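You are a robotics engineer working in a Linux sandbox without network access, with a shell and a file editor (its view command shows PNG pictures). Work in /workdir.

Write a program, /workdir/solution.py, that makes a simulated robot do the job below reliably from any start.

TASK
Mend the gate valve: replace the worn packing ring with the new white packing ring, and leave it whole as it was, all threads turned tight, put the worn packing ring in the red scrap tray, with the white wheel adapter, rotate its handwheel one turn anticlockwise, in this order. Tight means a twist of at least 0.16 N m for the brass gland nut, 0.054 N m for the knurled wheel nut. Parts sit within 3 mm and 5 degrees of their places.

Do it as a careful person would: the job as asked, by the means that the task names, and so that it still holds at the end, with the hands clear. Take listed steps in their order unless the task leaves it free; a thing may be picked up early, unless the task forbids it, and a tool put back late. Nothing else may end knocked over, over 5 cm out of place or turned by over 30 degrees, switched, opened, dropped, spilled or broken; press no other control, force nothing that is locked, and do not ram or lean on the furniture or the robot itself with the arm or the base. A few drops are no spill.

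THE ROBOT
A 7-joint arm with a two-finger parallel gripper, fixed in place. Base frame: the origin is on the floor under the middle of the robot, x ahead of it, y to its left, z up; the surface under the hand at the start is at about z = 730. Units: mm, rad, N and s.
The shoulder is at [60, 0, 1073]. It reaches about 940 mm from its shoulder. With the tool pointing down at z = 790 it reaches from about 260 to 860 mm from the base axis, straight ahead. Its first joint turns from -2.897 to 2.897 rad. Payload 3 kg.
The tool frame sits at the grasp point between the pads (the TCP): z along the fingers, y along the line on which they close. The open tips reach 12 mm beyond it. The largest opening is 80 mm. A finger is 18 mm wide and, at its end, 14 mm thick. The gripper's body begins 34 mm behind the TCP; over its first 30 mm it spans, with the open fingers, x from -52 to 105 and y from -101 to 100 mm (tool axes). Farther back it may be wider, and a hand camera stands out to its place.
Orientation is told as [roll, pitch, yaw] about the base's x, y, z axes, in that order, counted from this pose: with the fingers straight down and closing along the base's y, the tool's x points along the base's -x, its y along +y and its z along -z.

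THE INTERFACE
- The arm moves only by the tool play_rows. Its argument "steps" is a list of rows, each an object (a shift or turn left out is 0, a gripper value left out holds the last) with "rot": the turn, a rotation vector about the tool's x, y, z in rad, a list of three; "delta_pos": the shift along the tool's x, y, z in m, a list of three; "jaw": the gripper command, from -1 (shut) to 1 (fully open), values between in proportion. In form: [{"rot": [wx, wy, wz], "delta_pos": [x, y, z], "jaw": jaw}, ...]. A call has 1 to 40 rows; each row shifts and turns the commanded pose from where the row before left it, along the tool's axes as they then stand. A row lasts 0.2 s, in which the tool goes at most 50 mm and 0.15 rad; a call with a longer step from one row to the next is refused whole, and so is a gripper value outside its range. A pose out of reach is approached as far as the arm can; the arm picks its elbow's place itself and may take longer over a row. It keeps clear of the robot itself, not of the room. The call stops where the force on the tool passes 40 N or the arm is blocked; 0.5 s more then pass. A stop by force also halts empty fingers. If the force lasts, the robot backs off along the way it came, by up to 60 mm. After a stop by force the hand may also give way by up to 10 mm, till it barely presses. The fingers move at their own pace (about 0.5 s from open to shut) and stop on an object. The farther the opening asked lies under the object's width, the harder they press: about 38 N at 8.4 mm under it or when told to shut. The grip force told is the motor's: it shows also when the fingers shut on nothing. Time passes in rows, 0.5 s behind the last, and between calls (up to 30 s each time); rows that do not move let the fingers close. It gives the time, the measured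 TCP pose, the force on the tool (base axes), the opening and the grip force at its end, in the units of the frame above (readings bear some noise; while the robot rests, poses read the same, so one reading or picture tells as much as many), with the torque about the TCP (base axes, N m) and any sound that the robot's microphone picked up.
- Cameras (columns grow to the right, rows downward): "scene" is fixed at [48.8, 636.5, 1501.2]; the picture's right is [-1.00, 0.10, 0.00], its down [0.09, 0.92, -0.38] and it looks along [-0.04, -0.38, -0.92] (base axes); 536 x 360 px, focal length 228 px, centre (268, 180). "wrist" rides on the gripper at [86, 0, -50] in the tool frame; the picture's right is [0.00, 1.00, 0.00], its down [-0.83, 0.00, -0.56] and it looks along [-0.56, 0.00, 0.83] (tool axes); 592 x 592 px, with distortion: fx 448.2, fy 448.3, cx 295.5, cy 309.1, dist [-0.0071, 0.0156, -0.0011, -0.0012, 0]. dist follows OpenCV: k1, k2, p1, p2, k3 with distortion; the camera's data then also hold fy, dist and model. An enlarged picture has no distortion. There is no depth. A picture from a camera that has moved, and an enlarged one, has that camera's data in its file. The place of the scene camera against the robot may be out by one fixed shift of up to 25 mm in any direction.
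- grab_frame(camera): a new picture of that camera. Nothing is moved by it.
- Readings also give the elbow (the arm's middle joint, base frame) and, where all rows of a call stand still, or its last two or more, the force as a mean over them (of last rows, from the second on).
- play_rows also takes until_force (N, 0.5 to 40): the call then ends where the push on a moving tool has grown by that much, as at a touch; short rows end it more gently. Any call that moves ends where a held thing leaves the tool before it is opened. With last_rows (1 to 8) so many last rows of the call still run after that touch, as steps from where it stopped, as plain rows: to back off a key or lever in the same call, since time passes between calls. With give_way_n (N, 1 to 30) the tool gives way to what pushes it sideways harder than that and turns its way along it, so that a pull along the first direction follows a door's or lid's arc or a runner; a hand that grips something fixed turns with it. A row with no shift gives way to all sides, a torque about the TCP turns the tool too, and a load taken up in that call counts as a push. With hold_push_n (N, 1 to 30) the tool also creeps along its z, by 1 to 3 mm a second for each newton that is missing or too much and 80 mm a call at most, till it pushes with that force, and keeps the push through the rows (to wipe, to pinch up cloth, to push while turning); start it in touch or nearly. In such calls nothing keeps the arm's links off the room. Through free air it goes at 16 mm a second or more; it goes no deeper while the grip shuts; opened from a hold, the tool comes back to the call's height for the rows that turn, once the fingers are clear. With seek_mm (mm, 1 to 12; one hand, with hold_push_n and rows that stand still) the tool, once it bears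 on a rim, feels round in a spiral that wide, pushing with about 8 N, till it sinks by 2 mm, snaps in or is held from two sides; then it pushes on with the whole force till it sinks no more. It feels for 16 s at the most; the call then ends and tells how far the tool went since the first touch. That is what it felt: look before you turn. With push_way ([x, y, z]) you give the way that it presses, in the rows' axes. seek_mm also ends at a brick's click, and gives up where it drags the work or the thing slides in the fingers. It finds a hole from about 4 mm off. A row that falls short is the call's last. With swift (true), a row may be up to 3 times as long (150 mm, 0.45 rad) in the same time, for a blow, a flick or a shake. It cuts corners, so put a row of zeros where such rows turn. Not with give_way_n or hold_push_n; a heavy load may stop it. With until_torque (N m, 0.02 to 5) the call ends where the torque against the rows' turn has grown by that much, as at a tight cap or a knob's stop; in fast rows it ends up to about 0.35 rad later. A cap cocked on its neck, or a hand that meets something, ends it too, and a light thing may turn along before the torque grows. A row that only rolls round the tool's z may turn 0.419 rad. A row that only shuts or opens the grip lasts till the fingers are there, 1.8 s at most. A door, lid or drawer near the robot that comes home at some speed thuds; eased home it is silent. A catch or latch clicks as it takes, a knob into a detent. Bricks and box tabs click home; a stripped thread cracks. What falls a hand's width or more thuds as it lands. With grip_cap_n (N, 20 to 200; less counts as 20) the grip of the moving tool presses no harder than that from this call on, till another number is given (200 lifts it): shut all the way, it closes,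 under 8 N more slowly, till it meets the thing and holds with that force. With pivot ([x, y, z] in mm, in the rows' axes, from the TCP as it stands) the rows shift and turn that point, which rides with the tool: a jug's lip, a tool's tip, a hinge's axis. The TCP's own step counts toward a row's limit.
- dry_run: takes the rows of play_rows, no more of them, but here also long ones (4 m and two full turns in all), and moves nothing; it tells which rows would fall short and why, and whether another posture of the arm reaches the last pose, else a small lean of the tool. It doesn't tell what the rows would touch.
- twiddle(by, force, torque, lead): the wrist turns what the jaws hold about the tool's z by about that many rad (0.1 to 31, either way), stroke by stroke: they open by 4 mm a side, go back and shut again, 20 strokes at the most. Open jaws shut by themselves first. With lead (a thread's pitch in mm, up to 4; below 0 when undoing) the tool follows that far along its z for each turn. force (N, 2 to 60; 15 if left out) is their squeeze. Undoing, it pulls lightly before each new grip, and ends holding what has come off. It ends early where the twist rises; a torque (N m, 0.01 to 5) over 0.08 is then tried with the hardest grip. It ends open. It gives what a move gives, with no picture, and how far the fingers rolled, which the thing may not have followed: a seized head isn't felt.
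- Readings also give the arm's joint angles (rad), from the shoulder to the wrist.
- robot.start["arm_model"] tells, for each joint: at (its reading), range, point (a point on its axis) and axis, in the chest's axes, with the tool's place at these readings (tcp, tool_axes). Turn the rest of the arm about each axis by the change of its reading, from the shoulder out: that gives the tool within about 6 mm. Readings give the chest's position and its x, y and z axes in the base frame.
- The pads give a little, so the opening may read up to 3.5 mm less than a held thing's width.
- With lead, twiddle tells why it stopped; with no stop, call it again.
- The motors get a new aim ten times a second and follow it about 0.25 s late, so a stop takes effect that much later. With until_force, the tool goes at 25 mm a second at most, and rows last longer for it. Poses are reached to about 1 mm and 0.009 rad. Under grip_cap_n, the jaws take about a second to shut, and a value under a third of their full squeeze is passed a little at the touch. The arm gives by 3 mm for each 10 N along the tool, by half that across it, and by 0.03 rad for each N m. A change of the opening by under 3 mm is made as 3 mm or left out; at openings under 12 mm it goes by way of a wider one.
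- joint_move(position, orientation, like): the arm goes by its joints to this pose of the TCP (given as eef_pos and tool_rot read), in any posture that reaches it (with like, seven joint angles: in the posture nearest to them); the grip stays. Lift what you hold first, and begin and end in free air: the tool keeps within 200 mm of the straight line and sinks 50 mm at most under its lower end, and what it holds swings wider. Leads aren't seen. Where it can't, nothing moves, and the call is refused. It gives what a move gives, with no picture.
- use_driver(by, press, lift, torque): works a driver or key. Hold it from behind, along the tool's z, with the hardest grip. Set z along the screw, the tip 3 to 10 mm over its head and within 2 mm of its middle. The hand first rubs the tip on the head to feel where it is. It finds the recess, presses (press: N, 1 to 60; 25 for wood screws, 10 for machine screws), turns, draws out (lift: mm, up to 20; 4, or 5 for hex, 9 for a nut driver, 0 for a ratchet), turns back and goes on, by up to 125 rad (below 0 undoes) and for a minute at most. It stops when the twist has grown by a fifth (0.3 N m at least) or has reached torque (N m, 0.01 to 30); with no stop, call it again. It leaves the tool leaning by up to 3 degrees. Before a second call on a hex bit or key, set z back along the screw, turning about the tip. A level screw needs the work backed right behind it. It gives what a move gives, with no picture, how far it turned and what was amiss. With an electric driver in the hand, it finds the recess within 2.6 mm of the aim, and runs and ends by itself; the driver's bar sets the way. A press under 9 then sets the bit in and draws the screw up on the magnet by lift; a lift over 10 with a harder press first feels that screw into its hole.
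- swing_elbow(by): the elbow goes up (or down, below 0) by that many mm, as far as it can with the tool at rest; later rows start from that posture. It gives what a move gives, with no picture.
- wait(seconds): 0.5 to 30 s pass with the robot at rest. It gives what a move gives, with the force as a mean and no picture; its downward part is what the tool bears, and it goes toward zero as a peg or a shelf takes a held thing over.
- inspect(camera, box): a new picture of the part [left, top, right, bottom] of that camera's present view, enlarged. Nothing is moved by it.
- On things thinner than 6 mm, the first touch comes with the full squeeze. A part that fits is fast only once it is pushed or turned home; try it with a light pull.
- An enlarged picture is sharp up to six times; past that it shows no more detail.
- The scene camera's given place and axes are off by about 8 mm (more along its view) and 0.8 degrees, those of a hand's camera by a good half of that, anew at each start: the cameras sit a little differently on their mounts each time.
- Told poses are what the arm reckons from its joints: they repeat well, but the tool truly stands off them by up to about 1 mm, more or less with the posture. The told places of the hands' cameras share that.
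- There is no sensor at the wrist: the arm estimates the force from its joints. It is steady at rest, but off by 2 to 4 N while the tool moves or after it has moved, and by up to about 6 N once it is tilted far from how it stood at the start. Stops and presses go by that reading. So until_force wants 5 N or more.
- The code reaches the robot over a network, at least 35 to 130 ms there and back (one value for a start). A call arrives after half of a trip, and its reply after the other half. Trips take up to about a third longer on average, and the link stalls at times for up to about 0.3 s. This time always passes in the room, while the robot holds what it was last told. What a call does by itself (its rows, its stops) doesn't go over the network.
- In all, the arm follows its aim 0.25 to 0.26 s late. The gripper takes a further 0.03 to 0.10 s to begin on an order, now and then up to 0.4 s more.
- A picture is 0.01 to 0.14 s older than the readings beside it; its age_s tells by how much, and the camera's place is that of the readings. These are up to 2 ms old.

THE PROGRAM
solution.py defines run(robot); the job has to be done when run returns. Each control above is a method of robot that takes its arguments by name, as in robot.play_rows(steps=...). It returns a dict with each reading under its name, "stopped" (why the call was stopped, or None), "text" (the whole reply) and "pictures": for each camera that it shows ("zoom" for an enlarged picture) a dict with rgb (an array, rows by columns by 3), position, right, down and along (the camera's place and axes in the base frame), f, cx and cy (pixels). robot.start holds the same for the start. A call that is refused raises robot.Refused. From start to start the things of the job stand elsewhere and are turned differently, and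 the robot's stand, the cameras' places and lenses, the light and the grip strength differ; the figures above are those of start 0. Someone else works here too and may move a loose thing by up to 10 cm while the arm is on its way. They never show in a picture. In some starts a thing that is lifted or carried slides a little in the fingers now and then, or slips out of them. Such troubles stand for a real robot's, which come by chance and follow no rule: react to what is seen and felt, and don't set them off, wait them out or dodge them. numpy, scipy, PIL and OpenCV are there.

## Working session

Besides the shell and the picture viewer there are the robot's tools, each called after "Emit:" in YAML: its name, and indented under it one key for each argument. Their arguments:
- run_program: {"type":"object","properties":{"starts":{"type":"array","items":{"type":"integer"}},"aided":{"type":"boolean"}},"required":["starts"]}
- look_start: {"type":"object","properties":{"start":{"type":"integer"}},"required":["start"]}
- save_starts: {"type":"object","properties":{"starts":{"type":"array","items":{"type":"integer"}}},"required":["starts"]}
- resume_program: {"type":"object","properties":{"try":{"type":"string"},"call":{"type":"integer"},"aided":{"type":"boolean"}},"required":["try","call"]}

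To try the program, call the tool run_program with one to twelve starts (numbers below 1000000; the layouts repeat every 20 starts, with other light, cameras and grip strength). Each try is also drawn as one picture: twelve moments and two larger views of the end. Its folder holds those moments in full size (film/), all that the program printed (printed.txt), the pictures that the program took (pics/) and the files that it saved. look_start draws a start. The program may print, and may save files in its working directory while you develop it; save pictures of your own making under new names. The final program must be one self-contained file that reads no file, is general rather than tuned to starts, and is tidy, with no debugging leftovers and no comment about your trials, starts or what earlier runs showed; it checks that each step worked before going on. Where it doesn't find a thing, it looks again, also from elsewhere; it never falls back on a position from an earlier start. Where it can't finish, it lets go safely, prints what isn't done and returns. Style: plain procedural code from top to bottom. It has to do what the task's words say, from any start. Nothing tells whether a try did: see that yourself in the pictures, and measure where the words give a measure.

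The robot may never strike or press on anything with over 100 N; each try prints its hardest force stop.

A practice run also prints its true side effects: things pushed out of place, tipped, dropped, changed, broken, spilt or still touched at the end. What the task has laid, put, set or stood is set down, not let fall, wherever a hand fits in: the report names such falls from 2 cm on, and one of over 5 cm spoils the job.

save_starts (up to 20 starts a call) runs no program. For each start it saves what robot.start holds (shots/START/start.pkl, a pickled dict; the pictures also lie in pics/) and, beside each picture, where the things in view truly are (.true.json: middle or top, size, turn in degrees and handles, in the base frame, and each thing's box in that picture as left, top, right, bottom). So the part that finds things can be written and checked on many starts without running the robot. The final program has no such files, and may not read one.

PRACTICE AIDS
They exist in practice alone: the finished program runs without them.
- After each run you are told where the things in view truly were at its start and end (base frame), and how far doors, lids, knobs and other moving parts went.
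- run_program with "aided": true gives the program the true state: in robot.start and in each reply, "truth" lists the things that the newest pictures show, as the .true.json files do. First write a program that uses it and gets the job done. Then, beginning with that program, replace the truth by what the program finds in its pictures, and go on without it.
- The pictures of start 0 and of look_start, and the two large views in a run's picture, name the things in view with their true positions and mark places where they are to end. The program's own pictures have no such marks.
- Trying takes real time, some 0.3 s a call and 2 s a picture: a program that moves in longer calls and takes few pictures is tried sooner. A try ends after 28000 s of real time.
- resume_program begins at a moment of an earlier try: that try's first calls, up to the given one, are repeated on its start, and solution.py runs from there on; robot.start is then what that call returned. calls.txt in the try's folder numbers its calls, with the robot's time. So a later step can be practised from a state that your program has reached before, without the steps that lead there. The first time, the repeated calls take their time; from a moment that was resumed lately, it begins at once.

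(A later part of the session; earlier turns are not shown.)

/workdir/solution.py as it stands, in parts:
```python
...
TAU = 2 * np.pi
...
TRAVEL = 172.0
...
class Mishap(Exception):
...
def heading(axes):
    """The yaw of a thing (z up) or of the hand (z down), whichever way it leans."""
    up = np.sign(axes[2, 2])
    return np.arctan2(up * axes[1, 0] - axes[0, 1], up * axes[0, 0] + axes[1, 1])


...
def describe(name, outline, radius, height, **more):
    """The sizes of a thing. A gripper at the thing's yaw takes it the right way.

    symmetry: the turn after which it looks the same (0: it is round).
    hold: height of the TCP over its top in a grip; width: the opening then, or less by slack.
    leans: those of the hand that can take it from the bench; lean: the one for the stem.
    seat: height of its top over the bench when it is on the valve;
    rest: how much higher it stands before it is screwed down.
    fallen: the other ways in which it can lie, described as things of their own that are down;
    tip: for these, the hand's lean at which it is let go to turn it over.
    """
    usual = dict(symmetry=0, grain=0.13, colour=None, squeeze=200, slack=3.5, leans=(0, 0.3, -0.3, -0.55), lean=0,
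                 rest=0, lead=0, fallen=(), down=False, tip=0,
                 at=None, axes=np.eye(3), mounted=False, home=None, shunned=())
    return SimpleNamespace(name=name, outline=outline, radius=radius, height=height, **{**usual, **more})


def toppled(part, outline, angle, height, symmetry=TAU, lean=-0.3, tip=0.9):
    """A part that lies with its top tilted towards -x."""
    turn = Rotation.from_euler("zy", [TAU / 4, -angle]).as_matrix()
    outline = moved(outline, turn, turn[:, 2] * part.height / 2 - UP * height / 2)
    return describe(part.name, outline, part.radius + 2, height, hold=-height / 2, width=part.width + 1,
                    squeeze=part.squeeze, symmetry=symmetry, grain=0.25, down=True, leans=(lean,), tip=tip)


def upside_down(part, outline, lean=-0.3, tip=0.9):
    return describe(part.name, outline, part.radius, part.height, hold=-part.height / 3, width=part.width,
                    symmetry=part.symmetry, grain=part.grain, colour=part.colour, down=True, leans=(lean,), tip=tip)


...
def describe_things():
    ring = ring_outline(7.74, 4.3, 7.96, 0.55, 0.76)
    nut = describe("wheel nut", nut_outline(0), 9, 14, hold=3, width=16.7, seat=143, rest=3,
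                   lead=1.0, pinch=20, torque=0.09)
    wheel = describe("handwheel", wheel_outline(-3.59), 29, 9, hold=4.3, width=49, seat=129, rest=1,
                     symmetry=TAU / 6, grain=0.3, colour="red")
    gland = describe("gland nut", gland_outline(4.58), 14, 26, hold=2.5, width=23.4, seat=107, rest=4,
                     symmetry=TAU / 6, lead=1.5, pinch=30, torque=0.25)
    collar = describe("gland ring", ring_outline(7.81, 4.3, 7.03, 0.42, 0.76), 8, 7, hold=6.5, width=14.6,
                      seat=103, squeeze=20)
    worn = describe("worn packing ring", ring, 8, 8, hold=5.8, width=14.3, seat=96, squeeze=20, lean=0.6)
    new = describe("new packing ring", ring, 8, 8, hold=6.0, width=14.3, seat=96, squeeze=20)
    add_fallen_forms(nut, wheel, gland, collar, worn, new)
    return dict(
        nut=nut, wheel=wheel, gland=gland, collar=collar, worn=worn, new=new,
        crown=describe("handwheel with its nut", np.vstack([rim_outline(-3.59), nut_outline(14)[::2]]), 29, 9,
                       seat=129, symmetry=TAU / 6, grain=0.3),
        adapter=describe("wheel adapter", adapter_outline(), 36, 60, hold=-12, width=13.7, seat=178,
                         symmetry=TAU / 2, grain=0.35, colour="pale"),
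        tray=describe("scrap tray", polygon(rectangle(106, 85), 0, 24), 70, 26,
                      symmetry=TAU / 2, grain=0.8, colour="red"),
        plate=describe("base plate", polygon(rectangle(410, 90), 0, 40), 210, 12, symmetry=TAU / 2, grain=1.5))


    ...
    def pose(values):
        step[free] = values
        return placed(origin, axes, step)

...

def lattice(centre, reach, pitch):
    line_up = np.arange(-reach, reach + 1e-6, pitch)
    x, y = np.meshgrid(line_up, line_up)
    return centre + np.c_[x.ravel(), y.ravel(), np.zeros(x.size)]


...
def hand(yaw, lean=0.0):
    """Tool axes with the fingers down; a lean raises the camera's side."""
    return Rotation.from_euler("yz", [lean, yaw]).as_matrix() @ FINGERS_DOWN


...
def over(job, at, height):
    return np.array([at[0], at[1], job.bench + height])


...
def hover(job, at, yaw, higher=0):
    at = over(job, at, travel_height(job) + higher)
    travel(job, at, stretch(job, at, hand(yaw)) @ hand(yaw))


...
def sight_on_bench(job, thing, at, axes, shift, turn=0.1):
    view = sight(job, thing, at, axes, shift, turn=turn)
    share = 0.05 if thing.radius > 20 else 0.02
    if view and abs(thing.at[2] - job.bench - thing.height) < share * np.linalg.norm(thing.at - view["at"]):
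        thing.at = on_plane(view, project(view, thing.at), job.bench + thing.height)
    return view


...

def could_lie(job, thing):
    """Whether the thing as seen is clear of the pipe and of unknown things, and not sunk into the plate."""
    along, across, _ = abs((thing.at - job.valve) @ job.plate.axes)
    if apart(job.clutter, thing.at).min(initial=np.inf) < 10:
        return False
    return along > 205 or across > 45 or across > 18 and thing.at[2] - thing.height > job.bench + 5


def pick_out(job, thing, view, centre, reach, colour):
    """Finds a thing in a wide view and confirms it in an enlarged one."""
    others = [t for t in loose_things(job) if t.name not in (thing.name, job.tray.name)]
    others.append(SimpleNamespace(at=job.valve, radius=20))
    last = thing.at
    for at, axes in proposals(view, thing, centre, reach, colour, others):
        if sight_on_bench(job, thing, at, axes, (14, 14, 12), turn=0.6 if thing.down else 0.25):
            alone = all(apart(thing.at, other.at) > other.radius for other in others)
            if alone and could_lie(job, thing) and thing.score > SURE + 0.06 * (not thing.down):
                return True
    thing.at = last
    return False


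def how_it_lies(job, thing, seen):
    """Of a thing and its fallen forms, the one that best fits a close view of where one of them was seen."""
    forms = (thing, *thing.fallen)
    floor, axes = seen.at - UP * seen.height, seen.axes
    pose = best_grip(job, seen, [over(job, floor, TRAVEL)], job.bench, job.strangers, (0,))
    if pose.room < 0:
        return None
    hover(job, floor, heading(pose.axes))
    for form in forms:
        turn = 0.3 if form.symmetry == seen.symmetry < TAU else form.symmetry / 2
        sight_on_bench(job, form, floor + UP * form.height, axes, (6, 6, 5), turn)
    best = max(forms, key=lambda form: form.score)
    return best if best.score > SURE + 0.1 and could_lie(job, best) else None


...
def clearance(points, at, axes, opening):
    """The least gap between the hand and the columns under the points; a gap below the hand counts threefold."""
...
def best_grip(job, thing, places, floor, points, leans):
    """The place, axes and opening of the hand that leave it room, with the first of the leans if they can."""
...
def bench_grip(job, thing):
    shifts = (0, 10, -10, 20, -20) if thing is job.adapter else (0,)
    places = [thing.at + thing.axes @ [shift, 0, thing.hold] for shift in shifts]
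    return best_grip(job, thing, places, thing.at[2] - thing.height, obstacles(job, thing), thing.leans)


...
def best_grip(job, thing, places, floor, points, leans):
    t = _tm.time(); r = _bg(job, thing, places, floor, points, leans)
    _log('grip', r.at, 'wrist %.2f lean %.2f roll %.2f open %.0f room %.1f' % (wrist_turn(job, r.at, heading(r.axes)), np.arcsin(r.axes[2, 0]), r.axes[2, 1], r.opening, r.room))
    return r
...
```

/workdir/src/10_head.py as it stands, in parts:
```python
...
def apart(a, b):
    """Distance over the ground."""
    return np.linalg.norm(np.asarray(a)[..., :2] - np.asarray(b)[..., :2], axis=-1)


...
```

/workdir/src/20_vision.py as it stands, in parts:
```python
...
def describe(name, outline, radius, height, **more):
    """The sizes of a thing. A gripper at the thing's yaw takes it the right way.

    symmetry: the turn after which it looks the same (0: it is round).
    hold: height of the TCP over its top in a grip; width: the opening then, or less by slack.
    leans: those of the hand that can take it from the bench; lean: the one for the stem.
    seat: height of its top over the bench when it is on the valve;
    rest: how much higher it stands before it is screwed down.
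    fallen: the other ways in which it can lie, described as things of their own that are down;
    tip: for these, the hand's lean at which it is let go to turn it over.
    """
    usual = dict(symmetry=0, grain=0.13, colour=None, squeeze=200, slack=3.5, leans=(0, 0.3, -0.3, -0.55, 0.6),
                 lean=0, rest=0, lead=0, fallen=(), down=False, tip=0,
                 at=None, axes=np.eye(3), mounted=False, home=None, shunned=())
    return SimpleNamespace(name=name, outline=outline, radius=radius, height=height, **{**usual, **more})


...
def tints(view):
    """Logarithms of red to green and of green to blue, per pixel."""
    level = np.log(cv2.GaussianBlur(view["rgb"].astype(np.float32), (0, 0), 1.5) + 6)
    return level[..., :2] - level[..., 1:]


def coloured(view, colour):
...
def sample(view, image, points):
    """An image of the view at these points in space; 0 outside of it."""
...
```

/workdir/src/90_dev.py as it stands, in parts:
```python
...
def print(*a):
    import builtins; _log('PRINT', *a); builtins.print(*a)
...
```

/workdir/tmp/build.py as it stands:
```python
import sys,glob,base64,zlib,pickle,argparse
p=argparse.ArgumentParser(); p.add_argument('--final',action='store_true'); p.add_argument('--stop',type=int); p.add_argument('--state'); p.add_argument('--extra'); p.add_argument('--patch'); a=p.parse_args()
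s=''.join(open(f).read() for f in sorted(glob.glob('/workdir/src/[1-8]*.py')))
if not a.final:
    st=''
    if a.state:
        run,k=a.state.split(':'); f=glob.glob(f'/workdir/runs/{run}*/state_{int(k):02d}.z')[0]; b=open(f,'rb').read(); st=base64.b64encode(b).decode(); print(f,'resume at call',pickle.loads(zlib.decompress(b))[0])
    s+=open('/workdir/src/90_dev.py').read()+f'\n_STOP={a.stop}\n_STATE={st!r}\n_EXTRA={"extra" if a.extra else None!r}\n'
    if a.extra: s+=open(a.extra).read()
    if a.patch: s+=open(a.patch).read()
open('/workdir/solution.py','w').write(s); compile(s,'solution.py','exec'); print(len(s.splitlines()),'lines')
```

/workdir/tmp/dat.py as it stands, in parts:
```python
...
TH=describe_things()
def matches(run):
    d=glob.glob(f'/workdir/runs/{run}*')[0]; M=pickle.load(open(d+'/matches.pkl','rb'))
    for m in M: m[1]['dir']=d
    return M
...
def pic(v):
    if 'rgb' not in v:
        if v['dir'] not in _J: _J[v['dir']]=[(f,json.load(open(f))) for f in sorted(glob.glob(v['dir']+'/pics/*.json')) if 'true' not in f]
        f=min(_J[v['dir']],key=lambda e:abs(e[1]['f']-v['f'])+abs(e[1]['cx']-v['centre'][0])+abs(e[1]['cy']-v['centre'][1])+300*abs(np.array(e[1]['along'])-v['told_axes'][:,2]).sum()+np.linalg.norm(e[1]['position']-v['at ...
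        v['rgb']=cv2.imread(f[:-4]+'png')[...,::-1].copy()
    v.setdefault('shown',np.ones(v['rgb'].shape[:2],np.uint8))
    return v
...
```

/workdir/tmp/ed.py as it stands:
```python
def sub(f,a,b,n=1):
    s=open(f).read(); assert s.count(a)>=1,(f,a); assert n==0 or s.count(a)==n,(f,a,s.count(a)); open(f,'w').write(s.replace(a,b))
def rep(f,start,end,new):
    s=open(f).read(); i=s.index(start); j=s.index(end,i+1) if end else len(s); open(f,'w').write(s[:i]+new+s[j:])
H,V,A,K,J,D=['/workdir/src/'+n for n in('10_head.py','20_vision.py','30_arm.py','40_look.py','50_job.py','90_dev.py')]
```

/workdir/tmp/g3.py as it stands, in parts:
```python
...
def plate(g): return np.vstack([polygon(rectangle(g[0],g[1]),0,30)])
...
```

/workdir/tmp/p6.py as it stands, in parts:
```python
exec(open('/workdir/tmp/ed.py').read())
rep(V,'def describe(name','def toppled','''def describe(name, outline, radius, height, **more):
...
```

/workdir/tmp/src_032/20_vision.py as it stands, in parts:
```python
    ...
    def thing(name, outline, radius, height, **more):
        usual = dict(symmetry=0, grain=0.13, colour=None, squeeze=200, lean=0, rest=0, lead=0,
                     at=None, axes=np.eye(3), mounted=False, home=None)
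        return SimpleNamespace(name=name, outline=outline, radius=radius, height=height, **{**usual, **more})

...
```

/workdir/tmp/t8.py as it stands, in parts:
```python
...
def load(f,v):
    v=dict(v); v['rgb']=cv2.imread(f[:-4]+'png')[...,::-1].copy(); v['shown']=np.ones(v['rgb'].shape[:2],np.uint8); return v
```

View /workdir/tmp/a.png

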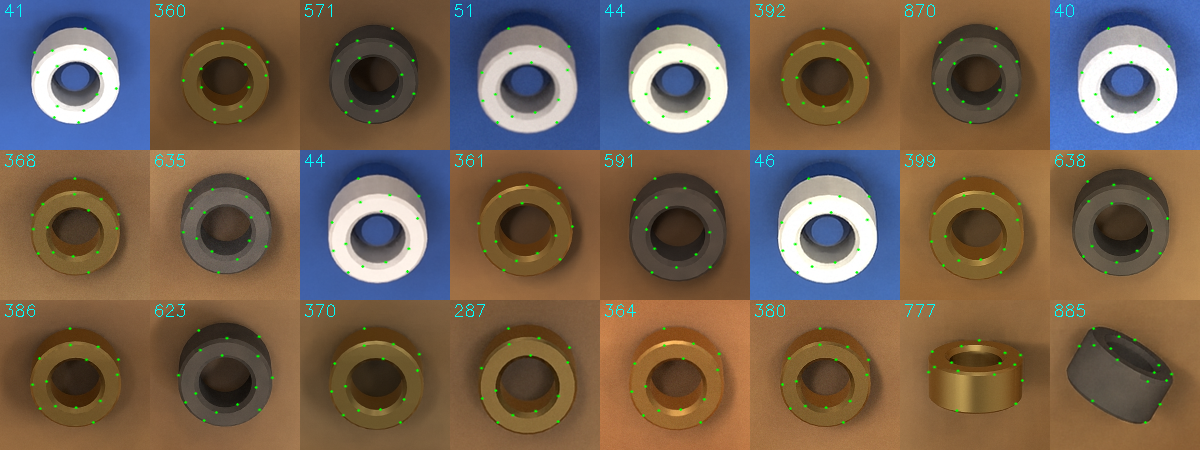

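```bash
cd /workdir; cat > tmp/t23.py <<'E'
exec(open('/workdir/tmp/dat.py').read())
import collections
KEY=dict(nut='knurled',gland='gland nut',collar='gland ring',worn='worn',new='white packing')
G=collections.defaultdict(list)
runs=[d.split('/')[-1] for d in sorted(glob.glob('/workdir/runs/03[247]_*'))]
for run in runs:
    M=pickle.load(open(f'/workdir/runs/{run}/matches.pkl','rb')); cnt=collections.Counter()
    for n,v,o,sp,ax,r in M:
        k=n.split('/')[0]
        if k not in KEY or r[2]<.55 or v['held'] or r[0][2]>790 or np.linalg.norm(v['at']-r[0])<150: continue
        t=[x for x in v['truth'] if KEY[k] in x['name'] and 'centre' in x and apart(x['centre'],r[0])<9]
        key=(n,bool(t))
        if cnt[key]>2: continue
        cnt[key]+=1
        v['dir']=f'/workdir/runs/{run}'; pic(v)
        th=TH[k] if '/' not in n else [f for f in TH[k].fallen if ('lean' if f.leans[0]==0 else 'side' if f.symmetry>=np.pi else 'down')==n.split('/')[1]][0]
        pts=r[0]+th.outline[:,:3]*(.8,.8,1)@r[1].T
        w=np.median(sample(v,(tints(v)-v['white']).sum(2),pts)); b=np.median(sample(v,v['rgb'].mean(2),pts)); red=np.mean(sample(v,coloured(v,'red'),pts))
        G[key].append((w,b,red,r[2]))
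        if n=='collar' and w<.3: print(run,v['call'],r[0],r[2],bool(t))
for k in sorted(G):
    a=np.array(G[k]); print(k,len(a),'warm',np.percentile(a[:,0],[0,10,50,90,100]),'bright',np.percentile(a[:,1],[0,10,50,90,100]).round(),'red',a[:,2].max().round(2))
E
python3 tmp/t23.py
```

```text
034_start14 1206 [187.43 612.07 751.11] 0.8579319393284792 False
037_start4 476 [222.16 718.81 754.03] 0.9370197758517912 False
037_start4 494 [221.38 719.06 752.55] 0.8814213094364929 False
037_start4 592 [221.76 718.91 752.77] 0.9301434522907784 False
037_start6 1046 [172.78 441.17 736.83] 0.9055341215922436 True
('collar', False) 6 warm [-0.19 -0.13 -0.04  0.77  0.78] bright [ 71.  72. 187. 217. 232.] red 0.0
('collar', True) 46 warm [0.11 0.64 0.75 0.81 0.83] bright [ 66.  76.  91. 124. 239.] red 0.0
('collar/side', False) 8 warm [0.08 0.26 0.45 0.71 0.75] bright [ 64.  67.  93. 112. 120.] red 0.0
('collar/side', True) 12 warm [0.86 0.86 0.88 0.89 0.9 ] bright [63. 64. 73. 82. 83.] red 0.0
('gland', True) 43 warm [0.64 0.7  0.77 0.8  0.82] bright [ 56.  66.  86. 115. 164.] red 0.0
('gland/down', True) 16 warm [0.67 0.75 0.79 0.82 0.83] bright [ 66.  68.  79.  99. 104.] red 0.0
('gland/side', False) 3 warm [-0.02  0.24  1.25  1.36  1.38] bright [ 63.  64.  69. 183. 212.] red 0.86
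('gland/side', True) 24 warm [0.7  0.74 0.82 1.12 1.19] bright [ 56.  59.  69.  97. 110.] red 0.0
('new', False) 9 warm [-0.04 -0.02  0.13  0.14  0.15] bright [ 61.  64.  81. 184. 193.] red 0.0
('new', True) 45 warm [-0.21 -0.11 -0.05 -0.02 -0.01] bright [136. 168. 202. 228. 246.] red 0.16
('new/side', False) 11 warm [-0.    0.17  0.47  0.8   0.81] bright [ 80.  81.  89. 142. 170.] red 0.0
('new/side', True) 3 warm [0.73 0.73 0.73 0.73 0.74] bright [65. 65. 65. 66. 67.] red 0.0
('nut', False) 12 warm [-0.6  -0.58 -0.27  0.05  0.07] bright [ 91.  92. 106. 130. 142.] red 0.0
('nut', True) 30 warm [0.5  0.77 0.82 0.88 0.95] bright [41. 51. 70. 83. 92.] red 0.0
('nut/down', False) 11 warm [-0.11 -0.11 -0.07 -0.05 -0.04] bright [ 94. 100. 129. 175. 196.] red 0.0
('nut/down', True) 6 warm [0.74 0.75 0.77 0.8  0.8 ] bright [74. 77. 84. 92. 92.] red 0.0
('nut/lean', False) 2 warm [-0.09 -0.09 -0.07 -0.05 -0.05] bright [144. 147. 158. 169. 172.] red 0.0
('nut/lean', True) 1 warm [0.73 0.73 0.73 0.73 0.73] bright [91. 91. 91. 91. 91.] red 0.0
('nut/side', False) 13 warm [-0.82 -0.66  0.24  0.52  0.53] bright [ 57.  67. 114. 151. 178.] red 0.0
('nut/side', True) 12 warm [0.68 0.71 0.83 0.85 0.88] bright [ 67.  68.  89. 109. 116.] red 0.0
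('worn', False) 8 warm [-0.09 -0.09  0.31  0.76  0.78] bright [ 63.  67.  76. 163. 168.] red 0.0
('worn', True) 50 warm [0.12 0.13 0.14 0.16 0.17] bright [46. 58. 66. 75. 94.] red 0.15
('worn/side', False) 5 warm [0.03 0.24 0.78 0.79 0.79] bright [ 65.  72.  85. 150. 188.] red 0.0
('worn/side', True) 20 warm [0.14 0.15 0.16 0.17 0.18] bright [47. 53. 64. 78. 82.] red 0.01
```

```bash
cd /workdir; cat > tmp/x.py <<'E'
exec(open('tmp/ed.py').read())
rep(K,'def could_lie(','def pick_out(','''def could_lie(job, thing):
    """Whether the thing as seen rests on the plate or near the bench top, clear of the pipe and of unknown things."""
    along, across, _ = abs((thing.at - job.valve) @ job.plate.axes)
    floor = thing.at[2] - thing.height - job.bench
    if apart(job.clutter, thing.at).min(initial=np.inf) < 10:
        return False
    if along < 200 and across < 45:
        return across > 16 and abs(floor - job.plate.height) < 9
    return -9 < floor < 26


''')
sub(K,'''        if sight_on_bench(job, thing, at, axes, (14, 14, 12), turn=0.6 if thing.down else 0.25):
            alone''','''        near = sight_on_bench(job, thing, at, axes, (14, 14, 12), turn=0.6 if thing.down else 0.25)
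        if near and thing.finish in (None, finish_of(near, thing)):
            alone''')
sub(K,'''    pose = best_grip(job, seen, [over(job, floor, TRAVEL)], job.bench, job.strangers, (0,))
    if pose.room < 0:
        return None
    hover(job, floor, heading(pose.axes))
''','''    yaw = heading(bench_grip(job, seen).axes)
    if clearance(job.strangers, over(job, floor, TRAVEL), hand(yaw), 80) < 0:
        return None
    hover(job, floor, yaw)
''')
sub(V,'def lattice(','''def finish_of(view, thing):
    """Tells parts of the same shape apart by their colour."""
    points = thing.at + thing.outline[:, :3] * (0.8, 0.8, 1) @ thing.axes.T
    warmth = np.median(sample(view, (tints(view) - view["white"]).sum(2), points))
    brightness = np.median(sample(view, view["rgb"].mean(2), points))
    if warmth > 0.45:
        return "brass"
    return "white" if brightness > 105 * np.exp(2 * warmth) else "grey"


def lattice(''')
sub(V,'grain=0.13, colour=None, squeeze=200, slack=3.5, leans=(0, 0.3, -0.3, -0.55, 0.6),\n                 lean=0, rest=0,','grain=0.13, colour=None, finish=None, squeeze=200, slack=3.5,\n                 leans=(0, 0.3, -0.3, -0.55, 0.6), lean=0, rest=0,')
sub(V,'squeeze=part.squeeze, symmetry=symmetry, grain=0.25, down=True, leans=(lean,), tip=tip)','squeeze=part.squeeze, symmetry=symmetry, grain=0.25, finish=part.finish,\n                    down=True, leans=(lean,), tip=tip)')
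sub(V,'symmetry=part.symmetry, grain=part.grain, colour=part.colour, down=True, leans=(lean,), tip=tip)','symmetry=part.symmetry, grain=part.grain, colour=part.colour, finish=part.finish,\n                    down=True, leans=(lean,), tip=tip)')
sub(V,'lead=1.0, pinch=20, torque=0.09)','finish="brass", lead=1.0, pinch=20, torque=0.09)')
sub(V,'symmetry=TAU / 6, lead=1.5,','symmetry=TAU / 6, finish="brass", lead=1.5,')
sub(V,'seat=103, squeeze=20)','seat=103, finish="brass", squeeze=20)')
sub(V,'width=14.3, seat=96, squeeze=20, lean=0.6)','width=14.3, seat=96, finish="grey", squeeze=20, lean=0.6)')
sub(V,'width=14.3, seat=96, squeeze=20)','width=14.3, seat=96, finish="white", squeeze=20)')
sub(V,'''    hold: height of the TCP''','''    colour, finish: what marks it out in a wide view and in a close one.
    hold: height of the TCP''')
E
python3 tmp/x.py; python3 tmp/build.py; python3 -m pyflakes solution.py 2>/dev/null | head
```

```text
1604 lines
```

Emit:
run_program:
  starts: [40,41,43,44,45,46,47,49,50,51,52,53]
  aided: true

```text
start 40: the program ran to its end; ended at 1064 s after 743 calls; force stops 1, the hardest at 40 N; side effects: none; picture: runs/038_start40/film.png
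truly, at the start (base frame, mm): brass gland nut middle [364.0, 407.0, 824.0], turned -45.0 degrees; red practice handwheel middle [364.0, 407.0, 855.0], turned -45.0 degrees; knurled wheel nut middle [364.0, 407.0, 866.0], turned -45.0 degrees; red scrap tray top [324.0, 624.0, 734.0], turned 4.0 degrees; white wheel adapter middle [579.0, 438.0, 760.0], turned 123.0 degrees
truly, at the end (base frame, mm): brass gland nut middle [364.0, 407.0, 824.0], turned -16.0 degrees; red practice handwheel middle [364.0, 407.0, 855.0], turned -45.0 degrees; knurled wheel nut middle [364.0, 407.0, 866.0], turned 165.0 degrees; worn packing ring middle [323.0, 625.0, 738.0], turned -152.0 degrees; red scrap tray top [324.0, 624.0, 734.0], turned 4.0 degrees; white wheel adapter middle [580.0, 436.0, 760.0], turned 123.0 degrees; brass valve stem middle [364.0, 407.0, 839.0], turned to 359.4 degrees (shut 0.0, open 1440.0); red scrap tray middle [324.0, 624.0, 743.0], turned 4.0 degrees; leaflet middle [580.0, 699.0, 863.0], turned -52.0 degrees
truly, parts that move: brass valve stem turns from 0 (shut) to 1440 (open) degrees: -0 at the start, -0 to 359.4 on the way, 359.4 at the end; blue kit box inner wall turns from 90 (shut) to 0 (open) degrees: 0 at the start, 0 to 0 on the way, 0 at the end
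DONE sim 1063.5 calls 743 real 1573

start 41: the program ran to its end; ended at 999 s after 730 calls; force stops 2, the hardest at 40 N; side effects: none; picture: runs/038_start41/film.png
truly, at the start (base frame, mm): brass gland nut middle [445.0, 80.0, 824.0], turned -90.0 degrees; red practice handwheel middle [445.0, 80.0, 855.0], turned -90.0 degrees; knurled wheel nut middle [445.0, 80.0, 866.0], turned -90.0 degrees; red scrap tray top [576.0, 210.0, 734.0], turned 145.0 degrees; white wheel adapter middle [545.0, 11.0, 760.0], turned 108.0 degrees
truly, at the end (base frame, mm): brass gland nut middle [445.0, 80.0, 824.0], turned -51.0 degrees; red practice handwheel middle [445.0, 80.0, 855.0], turned -91.0 degrees; knurled wheel nut middle [445.0, 80.0, 866.0], turned -49.0 degrees; worn packing ring middle [568.0, 202.0, 738.0], turned -35.0 degrees; red scrap tray top [576.0, 210.0, 734.0], turned 145.0 degrees; white wheel adapter middle [544.0, 12.0, 760.0], turned 107.0 degrees; brass valve stem middle [445.0, 80.0, 839.0], turned to 359.2 degrees (shut 0.0, open 1440.0); red scrap tray middle [576.0, 210.0, 743.0], turned 145.0 degrees; leaflet middle [787.0, 172.0, 863.0], turned -98.0 degrees
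truly, parts that move: brass valve stem turns from 0 (shut) to 1440 (open) degrees: -0 at the start, -0 to 359.2 on the way, 359.2 at the end; blue kit box inner wall turns from 90 (shut) to 0 (open) degrees: 0 at the start, 0 to 0 on the way, 0 at the end; blue kit box wall top turns from 90 (shut) to 0 (open) degrees: 0 at the start, 0 to 0 on the way, 0 at the end; blue kit box right front ear turns from 90 (shut) to 0 (open) degrees: 0 at the start, 0 to 0 on the way, 0 at the end
DONE sim 999.1 calls 730 real 1469

start 43: the program ran to its end; ended at 1031 s after 685 calls; force stops 1, the hardest at 40 N; side effects: none; picture: runs/038_start43/film.png
truly, at the start (base frame, mm): brass gland nut middle [445.0, -20.0, 824.0], turned -90.0 degrees; red practice handwheel middle [445.0, -20.0, 855.0], turned -90.0 degrees; red scrap tray top [617.0, 47.0, 734.0], turned 130.0 degrees; white wheel adapter middle [583.0, -197.0, 760.0], turned -97.0 degrees; red scrap tray middle [617.0, 47.0, 743.0], turned 130.0 degrees; leaflet middle [816.0, -53.0, 863.0], turned -90.0 degrees
truly, at the end (base frame, mm): brass gland nut middle [445.0, -20.0, 824.0], turned 132.0 degrees; red practice handwheel middle [445.0, -20.0, 855.0], turned -90.0 degrees; knurled wheel nut middle [445.0, -20.0, 866.0], turned 143.0 degrees; worn packing ring middle [617.0, 48.0, 738.0], turned 175.0 degrees; red scrap tray top [617.0, 47.0, 734.0], turned 130.0 degrees; white wheel adapter middle [584.0, -198.0, 760.0], turned -97.0 degrees; brass valve stem middle [445.0, -20.0, 839.0], turned to 360.2 degrees (shut 0.0, open 1440.0); red scrap tray middle [617.0, 47.0, 743.0], turned 130.0 degrees; leaflet middle [816.0, -53.0, 863.0], turned -90.0 degrees
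truly, parts that move: brass valve stem turns from 0 (shut) to 1440 (open) degrees: -0 at the start, -0 to 360.2 on the way, 360.2 at the end; blue kit box inner wall turns from 90 (shut) to 0 (open) degrees: 0 at the start, 0 to 0 on the way, 0 at the end; blue kit box wall top turns from 90 (shut) to 0 (open) degrees: 0 at the start, 0 to 0 on the way, 0 at the end
DONE sim 1030.8 calls 685 real 1487

start 44: the program ran to its end; ended at 985 s after 725 calls; force stops 0; side effects: none; picture: runs/038_start44/film.png
truly, at the start (base frame, mm): red practice handwheel middle [400.0, 513.0, 855.0], turned -45.0 degrees; knurled wheel nut middle [400.0, 513.0, 866.0], turned -45.0 degrees; red scrap tray top [262.0, 830.0, 734.0], turned 122.0 degrees; white wheel adapter middle [599.0, 523.0, 760.0], turned 27.0 degrees
truly, at the end (base frame, mm): brass gland nut middle [400.0, 513.0, 824.0], turned 177.0 degrees; red practice handwheel middle [400.0, 513.0, 855.0], turned -46.0 degrees; knurled wheel nut middle [400.0, 513.0, 866.0], turned -12.0 degrees; red scrap tray top [262.0, 830.0, 734.0], turned 122.0 degrees; white wheel adapter middle [599.0, 523.0, 760.0], turned 27.0 degrees; brass valve stem middle [400.0, 513.0, 839.0], turned to 359.2 degrees (shut 0.0, open 1440.0); leaflet middle [679.0, 736.0, 863.0], turned -49.0 degrees; red scrap tray middle [262.0, 830.0, 743.0], turned 122.0 degrees
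truly, parts that move: brass valve stem turns from 0 (shut) to 1440 (open) degrees: -0 at the start, -0 to 359.2 on the way, 359.2 at the end; blue kit box inner wall turns from 90 (shut) to 0 (open) degrees: 0 at the start, 0 to 0 on the way, 0 at the end; blue kit box wall top turns from 90 (shut) to 0 (open) degrees: 0 at the start, 0 to 0 on the way, 0 at the end
DONE sim 985.0 calls 725 real 1487

start 45: the program ran to its end; ended at 984 s after 727 calls; force stops 0; side effects: none; picture: runs/038_start45/film.png
truly, at the start (base frame, mm): white packing ring middle [152.0, 647.0, 748.0], turned -45.0 degrees; brass gland nut middle [329.0, 442.0, 824.0], turned -45.0 degrees; red practice handwheel middle [329.0, 442.0, 855.0], turned -45.0 degrees; knurled wheel nut middle [329.0, 442.0, 866.0], turned -45.0 degrees; red scrap tray top [346.0, 653.0, 734.0], turned 100.0 degrees; white wheel adapter middle [584.0, 386.0, 760.0], turned -98.0 degrees
truly, at the end (base frame, mm): brass gland nut middle [329.0, 442.0, 824.0], turned -165.0 degrees; red practice handwheel middle [329.0, 442.0, 855.0], turned -46.0 degrees; knurled wheel nut middle [329.0, 442.0, 866.0], turned -22.0 degrees; worn packing ring middle [348.0, 651.0, 738.0], turned -130.0 degrees; red scrap tray top [346.0, 653.0, 734.0], turned 100.0 degrees; white wheel adapter middle [585.0, 388.0, 760.0], turned -98.0 degrees; brass valve stem middle [329.0, 442.0, 839.0], turned to 359.1 degrees (shut 0.0, open 1440.0); red scrap tray middle [346.0, 653.0, 743.0], turned 100.0 degrees; leaflet middle [574.0, 724.0, 863.0], turned -48.0 degrees
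truly, parts that move: brass valve stem turns from 0 (shut) to 1440 (open) degrees: -0 at the start, -0 to 359.1 on the way, 359.1 at the end; blue kit box inner wall turns from 90 (shut) to 0 (open) degrees: 0 at the start, 0 to 0 on the way, 0 at the end
DONE sim 983.7 calls 727 real 1430

start 46: the program ran to its end; ended at 996 s after 722 calls; force stops 2, the hardest at 40 N; side effects: none; picture: runs/038_start46/film.png
truly, at the start (base frame, mm): brass gland nut middle [293.0, 548.0, 824.0], turned -45.0 degrees; red practice handwheel middle [293.0, 548.0, 855.0], turned -45.0 degrees; knurled wheel nut middle [293.0, 548.0, 866.0], turned -45.0 degrees; red scrap tray top [359.0, 687.0, 734.0], turned -78.0 degrees; white wheel adapter middle [456.0, 588.0, 760.0], turned 121.0 degrees
truly, at the end (base frame, mm): brass gland nut middle [293.0, 548.0, 824.0], turned 134.0 degrees; red practice handwheel middle [293.0, 548.0, 855.0], turned -45.0 degrees; knurled wheel nut middle [293.0, 548.0, 866.0], turned -2.0 degrees; red scrap tray top [359.0, 687.0, 734.0], turned -78.0 degrees; white wheel adapter middle [455.0, 588.0, 760.0], turned 121.0 degrees; brass valve stem middle [293.0, 548.0, 839.0], turned to 359.4 degrees (shut 0.0, open 1440.0); red scrap tray middle [359.0, 687.0, 743.0], turned -78.0 degrees; leaflet middle [596.0, 777.0, 863.0], turned -46.0 degrees
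truly, parts that move: brass valve stem turns from 0 (shut) to 1440 (open) degrees: -0 at the start, -0 to 359.4 on the way, 359.4 at the end
Trouble with 'take the wheel nut off': the wheel nut slipped out of the fingers.
DONE sim 996.3 calls 722 real 1486

start 47: the program ran to its end; ended at 999 s after 733 calls; force stops 0; side effects: none; picture: runs/038_start47/film.png
truly, at the start (base frame, mm): red practice handwheel middle [364.0, 477.0, 855.0], turned -45.0 degrees; white wheel adapter middle [578.0, 357.0, 760.0], turned 130.0 degrees
truly, at the end (base frame, mm): brass gland nut middle [364.0, 477.0, 824.0], turned -165.0 degrees; red practice handwheel middle [364.0, 477.0, 855.0], turned -46.0 degrees; knurled wheel nut middle [364.0, 477.0, 866.0], turned -28.0 degrees; worn packing ring middle [409.0, 658.0, 738.0], turned -72.0 degrees; red scrap tray top [409.0, 659.0, 734.0], turned -81.0 degrees; white wheel adapter middle [579.0, 356.0, 760.0], turned 130.0 degrees; brass valve stem middle [364.0, 477.0, 839.0], turned to 358.9 degrees (shut 0.0, open 1440.0); red scrap tray middle [409.0, 659.0, 743.0], turned -81.0 degrees; leaflet middle [599.0, 750.0, 863.0], turned -47.0 degrees
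truly, parts that move: brass valve stem turns from 0 (shut) to 1440 (open) degrees: -0 at the start, -0 to 358.9 on the way, 358.9 at the end; blue kit box inner wall turns from 90 (shut) to 0 (open) degrees: 0 at the start, 0 to 0 on the way, 0 at the end
DONE sim 999.2 calls 733 real 1465

start 49: the program ran to its end; ended at 969 s after 731 calls; force stops 3, the hardest at 40 N; side effects: none; picture: runs/038_start49/film.png
truly, at the start (base frame, mm): brass gland nut middle [364.0, 336.0, 824.0], turned -45.0 degrees; red practice handwheel middle [364.0, 336.0, 855.0], turned -45.0 degrees; knurled wheel nut middle [364.0, 336.0, 866.0], turned -45.0 degrees; red scrap tray top [341.0, 548.0, 734.0], turned 3.0 degrees; white wheel adapter middle [607.0, 139.0, 760.0], turned 6.0 degrees; brass valve stem middle [364.0, 336.0, 839.0], turned to -0.0 degrees (shut 0.0, open 1440.0); red scrap tray middle [341.0, 548.0, 743.0], turned 3.0 degrees; leaflet middle [671.0, 532.0, 863.0], turned -53.0 degrees
truly, at the end (base frame, mm): brass gland nut middle [364.0, 336.0, 824.0], turned 180.0 degrees; red practice handwheel middle [364.0, 336.0, 855.0], turned -45.0 degrees; knurled wheel nut middle [364.0, 336.0, 866.0], turned 155.0 degrees; worn packing ring middle [341.0, 548.0, 738.0], turned 26.0 degrees; red scrap tray top [341.0, 548.0, 734.0], turned 3.0 degrees; white wheel adapter middle [607.0, 139.0, 760.0], turned 6.0 degrees; brass valve stem middle [364.0, 336.0, 839.0], turned to 359.7 degrees (shut 0.0, open 1440.0); red scrap tray middle [341.0, 548.0, 743.0], turned 3.0 degrees; leaflet middle [671.0, 532.0, 863.0], turned -53.0 degrees
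truly, parts that move: brass valve stem turns from 0 (shut) to 1440 (open) degrees: -0 at the start, -0 to 359.7 on the way, 359.7 at the end; blue kit box inner wall turns from 90 (shut) to 0 (open) degrees: 0 at the start, 0 to 0 on the way, 0 at the end; blue kit box wall top turns from 90 (shut) to 0 (open) degrees: 0 at the start, 0 to 0 on the way, 0 at the end; blue kit box front wall turns from 90 (shut) to 0 (open) degrees: -0 at the start, -0 to -0 on the way, -0 at the end; blue kit box right front ear turns from 90 (shut) to 0 (open) degrees: 0 at the start, 0 to 0 on the way, 0 at the end; blue kit box left front ear turns from 90 (shut) to 0 (open) degrees: 0 at the start, 0 to 0 on the way, 0 at the end
DONE sim 969.0 calls 731 real 1419

start 50: the program ran to its end; ended at 970 s after 692 calls; force stops 1, the hardest at 40 N; side effects: none; picture: runs/038_start50/film.png
truly, at the start (base frame, mm): brass gland nut middle [329.0, 371.0, 824.0], turned -45.0 degrees; red practice handwheel middle [329.0, 371.0, 855.0], turned -45.0 degrees; knurled wheel nut middle [329.0, 371.0, 866.0], turned -45.0 degrees; red scrap tray top [261.0, 649.0, 734.0], turned -107.0 degrees; white wheel adapter middle [376.0, 505.0, 760.0], turned 100.0 degrees; red scrap tray middle [261.0, 649.0, 743.0], turned -107.0 degrees
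truly, at the end (base frame, mm): brass gland nut middle [329.0, 371.0, 824.0], turned -49.0 degrees; red practice handwheel middle [329.0, 371.0, 855.0], turned -46.0 degrees; knurled wheel nut middle [329.0, 371.0, 866.0], turned 169.0 degrees; worn packing ring middle [261.0, 649.0, 738.0], turned 153.0 degrees; red scrap tray top [261.0, 649.0, 734.0], turned -107.0 degrees; white wheel adapter middle [375.0, 507.0, 760.0], turned 100.0 degrees; brass valve stem middle [329.0, 371.0, 839.0], turned to 359.0 degrees (shut 0.0, open 1440.0); red scrap tray middle [261.0, 649.0, 743.0], turned -107.0 degrees; leaflet middle [597.0, 625.0, 863.0], turned -49.0 degrees
truly, parts that move: brass valve stem turns from 0 (shut) to 1440 (open) degrees: -0 at the start, -0 to 359 on the way, 359 at the end
DONE sim 969.7 calls 692 real 1465

start 51: the program ran to its end; ended at 1059 s after 742 calls; force stops 0; side effects: none; picture: runs/038_start51/film.png
truly, at the start (base frame, mm): red practice handwheel middle [258.0, 442.0, 855.0], turned -45.0 degrees; knurled wheel nut middle [258.0, 442.0, 866.0], turned -45.0 degrees; red scrap tray top [207.0, 643.0, 734.0], turned 129.0 degrees; white wheel adapter middle [563.0, 330.0, 760.0], turned 152.0 degrees; yellow ring carton middle [689.0, 39.0, 739.0], turned 35.0 degrees
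truly, at the end (base frame, mm): brass gland nut middle [258.0, 442.0, 824.0], turned 141.0 degrees; red practice handwheel middle [258.0, 442.0, 855.0], turned -47.0 degrees; knurled wheel nut middle [258.0, 442.0, 866.0], turned -22.0 degrees; worn packing ring middle [186.0, 648.0, 738.0], turned 145.0 degrees; red scrap tray top [207.0, 643.0, 734.0], turned 129.0 degrees; white wheel adapter middle [565.0, 330.0, 760.0], turned 151.0 degrees; brass valve stem middle [258.0, 442.0, 839.0], turned to 358.1 degrees (shut 0.0, open 1440.0); red scrap tray middle [207.0, 643.0, 743.0], turned 129.0 degrees; leaflet middle [477.0, 636.0, 863.0], turned -46.0 degrees
truly, parts that move: brass valve stem turns from 0 (shut) to 1440 (open) degrees: -0 at the start, -0 to 358.1 on the way, 358.1 at the end; blue kit box inner wall turns from 90 (shut) to 0 (open) degrees: 0 at the start, 0 to 0 on the way, 0 at the end; blue kit box wall top turns from 90 (shut) to 0 (open) degrees: 0 at the start, 0 to 0 on the way, 0 at the end; blue kit box front wall turns from 90 (shut) to 0 (open) degrees: -0 at the start, -0 to -0 on the way, -0 at the end; blue kit box left front ear turns from 90 (shut) to 0 (open) degrees: 0 at the start, 0 to 0 on the way, 0 at the end
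DONE sim 1058.8 calls 742 real 1603

start 52: the program ran to its end; ended at 1055 s after 755 calls; force stops 1, the hardest at 40 N; side effects: none; picture: runs/038_start52/film.png
truly, at the start (base frame, mm): white packing ring middle [116.0, 753.0, 748.0], turned -45.0 degrees; brass gland nut middle [293.0, 548.0, 824.0], turned -45.0 degrees; red practice handwheel middle [293.0, 548.0, 855.0], turned -45.0 degrees; knurled wheel nut middle [293.0, 548.0, 866.0], turned -45.0 degrees; red scrap tray top [356.0, 655.0, 734.0], turned 52.0 degrees; white wheel adapter middle [474.0, 516.0, 760.0], turned 101.0 degrees; brass valve stem middle [293.0, 548.0, 839.0], turned to -0.0 degrees (shut 0.0, open 1440.0)
truly, at the end (base frame, mm): brass gland nut middle [293.0, 548.0, 824.0], turned 127.0 degrees; red practice handwheel middle [293.0, 548.0, 855.0], turned -45.0 degrees; knurled wheel nut middle [293.0, 548.0, 866.0], turned -2.0 degrees; red scrap tray top [356.0, 655.0, 734.0], turned 52.0 degrees; white wheel adapter middle [474.0, 518.0, 760.0], turned 101.0 degrees; brass valve stem middle [293.0, 548.0, 839.0], turned to 360.0 degrees (shut 0.0, open 1440.0); red scrap tray middle [356.0, 655.0, 743.0], turned 52.0 degrees; leaflet middle [478.0, 840.0, 863.0], turned -54.0 degrees
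truly, parts that move: brass valve stem turns from 0 (shut) to 1440 (open) degrees: -0 at the start, -0 to 360 on the way, 360 at the end
DONE sim 1054.7 calls 755 real 1623

start 53: the program ran to its end; ended at 975 s after 715 calls; force stops 0; side effects: none; picture: runs/038_start53/film.png
truly, at the start (base frame, mm): white packing ring middle [258.0, 612.0, 748.0], turned -45.0 degrees; brass gland nut middle [435.0, 407.0, 824.0], turned -45.0 degrees; red practice handwheel middle [435.0, 407.0, 855.0], turned -45.0 degrees; knurled wheel nut middle [435.0, 407.0, 866.0], turned -45.0 degrees; red scrap tray top [461.0, 558.0, 734.0], turned 88.0 degrees; white wheel adapter middle [638.0, 347.0, 760.0], turned -142.0 degrees; red scrap tray middle [461.0, 558.0, 743.0], turned 88.0 degrees
truly, at the end (base frame, mm): brass gland nut middle [435.0, 407.0, 824.0], turned 162.0 degrees; red practice handwheel middle [435.0, 407.0, 855.0], turned -45.0 degrees; knurled wheel nut middle [435.0, 407.0, 866.0], turned -166.0 degrees; worn packing ring middle [474.0, 575.0, 738.0], turned -39.0 degrees; red scrap tray top [461.0, 558.0, 734.0], turned 88.0 degrees; white wheel adapter middle [638.0, 347.0, 760.0], turned -142.0 degrees; brass valve stem middle [435.0, 407.0, 839.0], turned to 360.2 degrees (shut 0.0, open 1440.0); red scrap tray middle [461.0, 558.0, 743.0], turned 88.0 degrees; leaflet middle [653.0, 656.0, 863.0], turned -43.0 degrees
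truly, parts that move: brass valve stem turns from 0 (shut) to 1440 (open) degrees: -0 at the start, -0 to 360.2 on the way, 360.2 at the end
DONE sim 975.1 calls 715 real 1457
```

```bash
cd /workdir; for s in 44 46 52; do grep "match worn" runs/038_start$s/log.txt | tail -1 | cut -c1-220; done; echo; for d in runs/038_*; do grep -H "passed its limit\|blocked" $d/log.txt | sed 's/runs.038_//; s/.log.txt//; s/stop: //' | cut -c1-260; done
```

```text
[642] match worn  score 0.90 [260.52 809.53 741.98] d [ 0.08  2.05 -0.55] rpy [   0.     0.  -174.5] span [8. 3. 0.] 0.3s ('TRUE', [261.0, 810.0], [734.0, 742.0], 142.0, 0)
[625] match worn  score 0.92 [357.73 688.07 741.87] d [-0.3   0.38 -0.48] rpy [0. 0. 1.] span [8. 3. 0.] 0.3s ('TRUE', [358.0, 688.0], [734.0, 742.0], -45.0, 0)
[660] match worn  score 0.94 [377.16 662.31 741.7 ] d [ 0.67 -0.06 -0.02] rpy [  0.    0.  -18.8] span [8. 3. 0.] 0.3s ('TRUE', [377.0, 663.0], [734.0, 742.0], -64.0, 0)

start40:[186]     play_rows {} t 228.5 [363.9, 406.6, 840.8] [0.0, -0.002, 2.859] F [0.0, 1.5, -0.3] Tz 0.04 w 31.2     stopped in row 1: the force on the tool passed its limit at 40 N (the readings are from after the stop); the commanded pose is now the measu
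start41:[214]     play_rows {} t 245.2 [445.5, 80.1, 841.7] [-0.001, -0.002, 2.091] F [-0.4, -0.3, -1.0] Tz -0.02 w 36.3     stopped in row 1: the force on the tool passed its limit at 40 N (the readings are from after the stop); the commanded pose is now the 
start41:[245]     play_rows {} t 279.0 [445.7, 80.0, 844.1] [-0.004, -0.002, 2.098] F [-0.1, 0.4, -1.0] Tz -0.16 w 31.0     stopped in row 1: the force on the tool passed its limit at 40 N (the readings are from after the stop); the commanded pose is now the m
start43:[431]     twiddle {'by': 21.0, 'force': 30, 'lead': 1.5, 'torque': 0.25} t 558.7 [445.0, -20.4, 843.6] [0.003, 0.0, -1.611] F [1.0, -1.7, -0.7] Tz -0.17 w 24.6  1.571 2 [-0.4  0.   0.4  2.8 -0.   0.3  1.6] the force on the tool passed its limit at 40 N
start46:[215]     play_rows {} t 247.6 [293.1, 548.7, 841.7] [0.001, -0.002, -2.367] F [-0.5, -0.2, 0.4] Tz 0.05 w 29.4     stopped in row 1: the force on the tool passed its limit at 40 N (the readings are from after the stop); the commanded pose is now the m
start46:[458]     twiddle {'by': 21.0, 'force': 30, 'lead': 1.5, 'torque': 0.25} t 604.0 [293.5, 548.0, 839.3] [0.0, 0.002, -0.236] F [-1.0, 0.6, 0.1] Tz 0.22 w 35.6  1.1 2 [ 1.5  0.5 -0.4  2.   0.3  0.6  1.2] the force on the tool passed its limit at 40 N (th
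start49:[176]     play_rows {} t 201.9 [363.8, 335.6, 840.0] [0.002, -0.002, 2.876] F [1.1, -1.6, 0.8] Tz -0.03 w 36.4     stopped in row 1: the force on the tool passed its limit at 40 N (the readings are from after the stop); the commanded pose is now the me
start49:[187]     play_rows {} t 213.7 [364.1, 335.2, 841.2] [0.001, -0.005, 2.878] F [0.0, 0.5, 1.3] Tz -0.15 w 34.4     stopped in row 1: the force on the tool passed its limit at 40 N (the readings are from after the stop); the commanded pose is now the mea
start49:[194]     play_rows {'grip_cap_n': 200} t 220.6 [363.6, 335.8, 840.4] [-0.002, -0.003, -0.253] F [-0.1, -0.5, -2.0] Tz 0.14 w 33.1     stopped in row 1: the force on the tool passed its limit at 40 N (the readings are from after the stop); the commande
start50:[233]     play_rows {} t 270.4 [330.6, 370.7, 844.2] [0.002, 0.0, 2.86] F [0.8, -0.6, 1.0] Tz -0.11 w 36.4     stopped in row 1: the force on the tool passed its limit at 40 N (the readings are from after the stop); the commanded pose is now the measur
start52:[385]     play_rows {'until_force': 8} t 461.1 [268.2, 413.9, 742.5] [0.0, 0.002, 1.103] F [0.5, 0.7, -0.6] Tz -0.19 w 34.6     stopped in row 8: the force on the tool passed its limit at 40 N (the readings are from after the stop); the commanded pose 
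```

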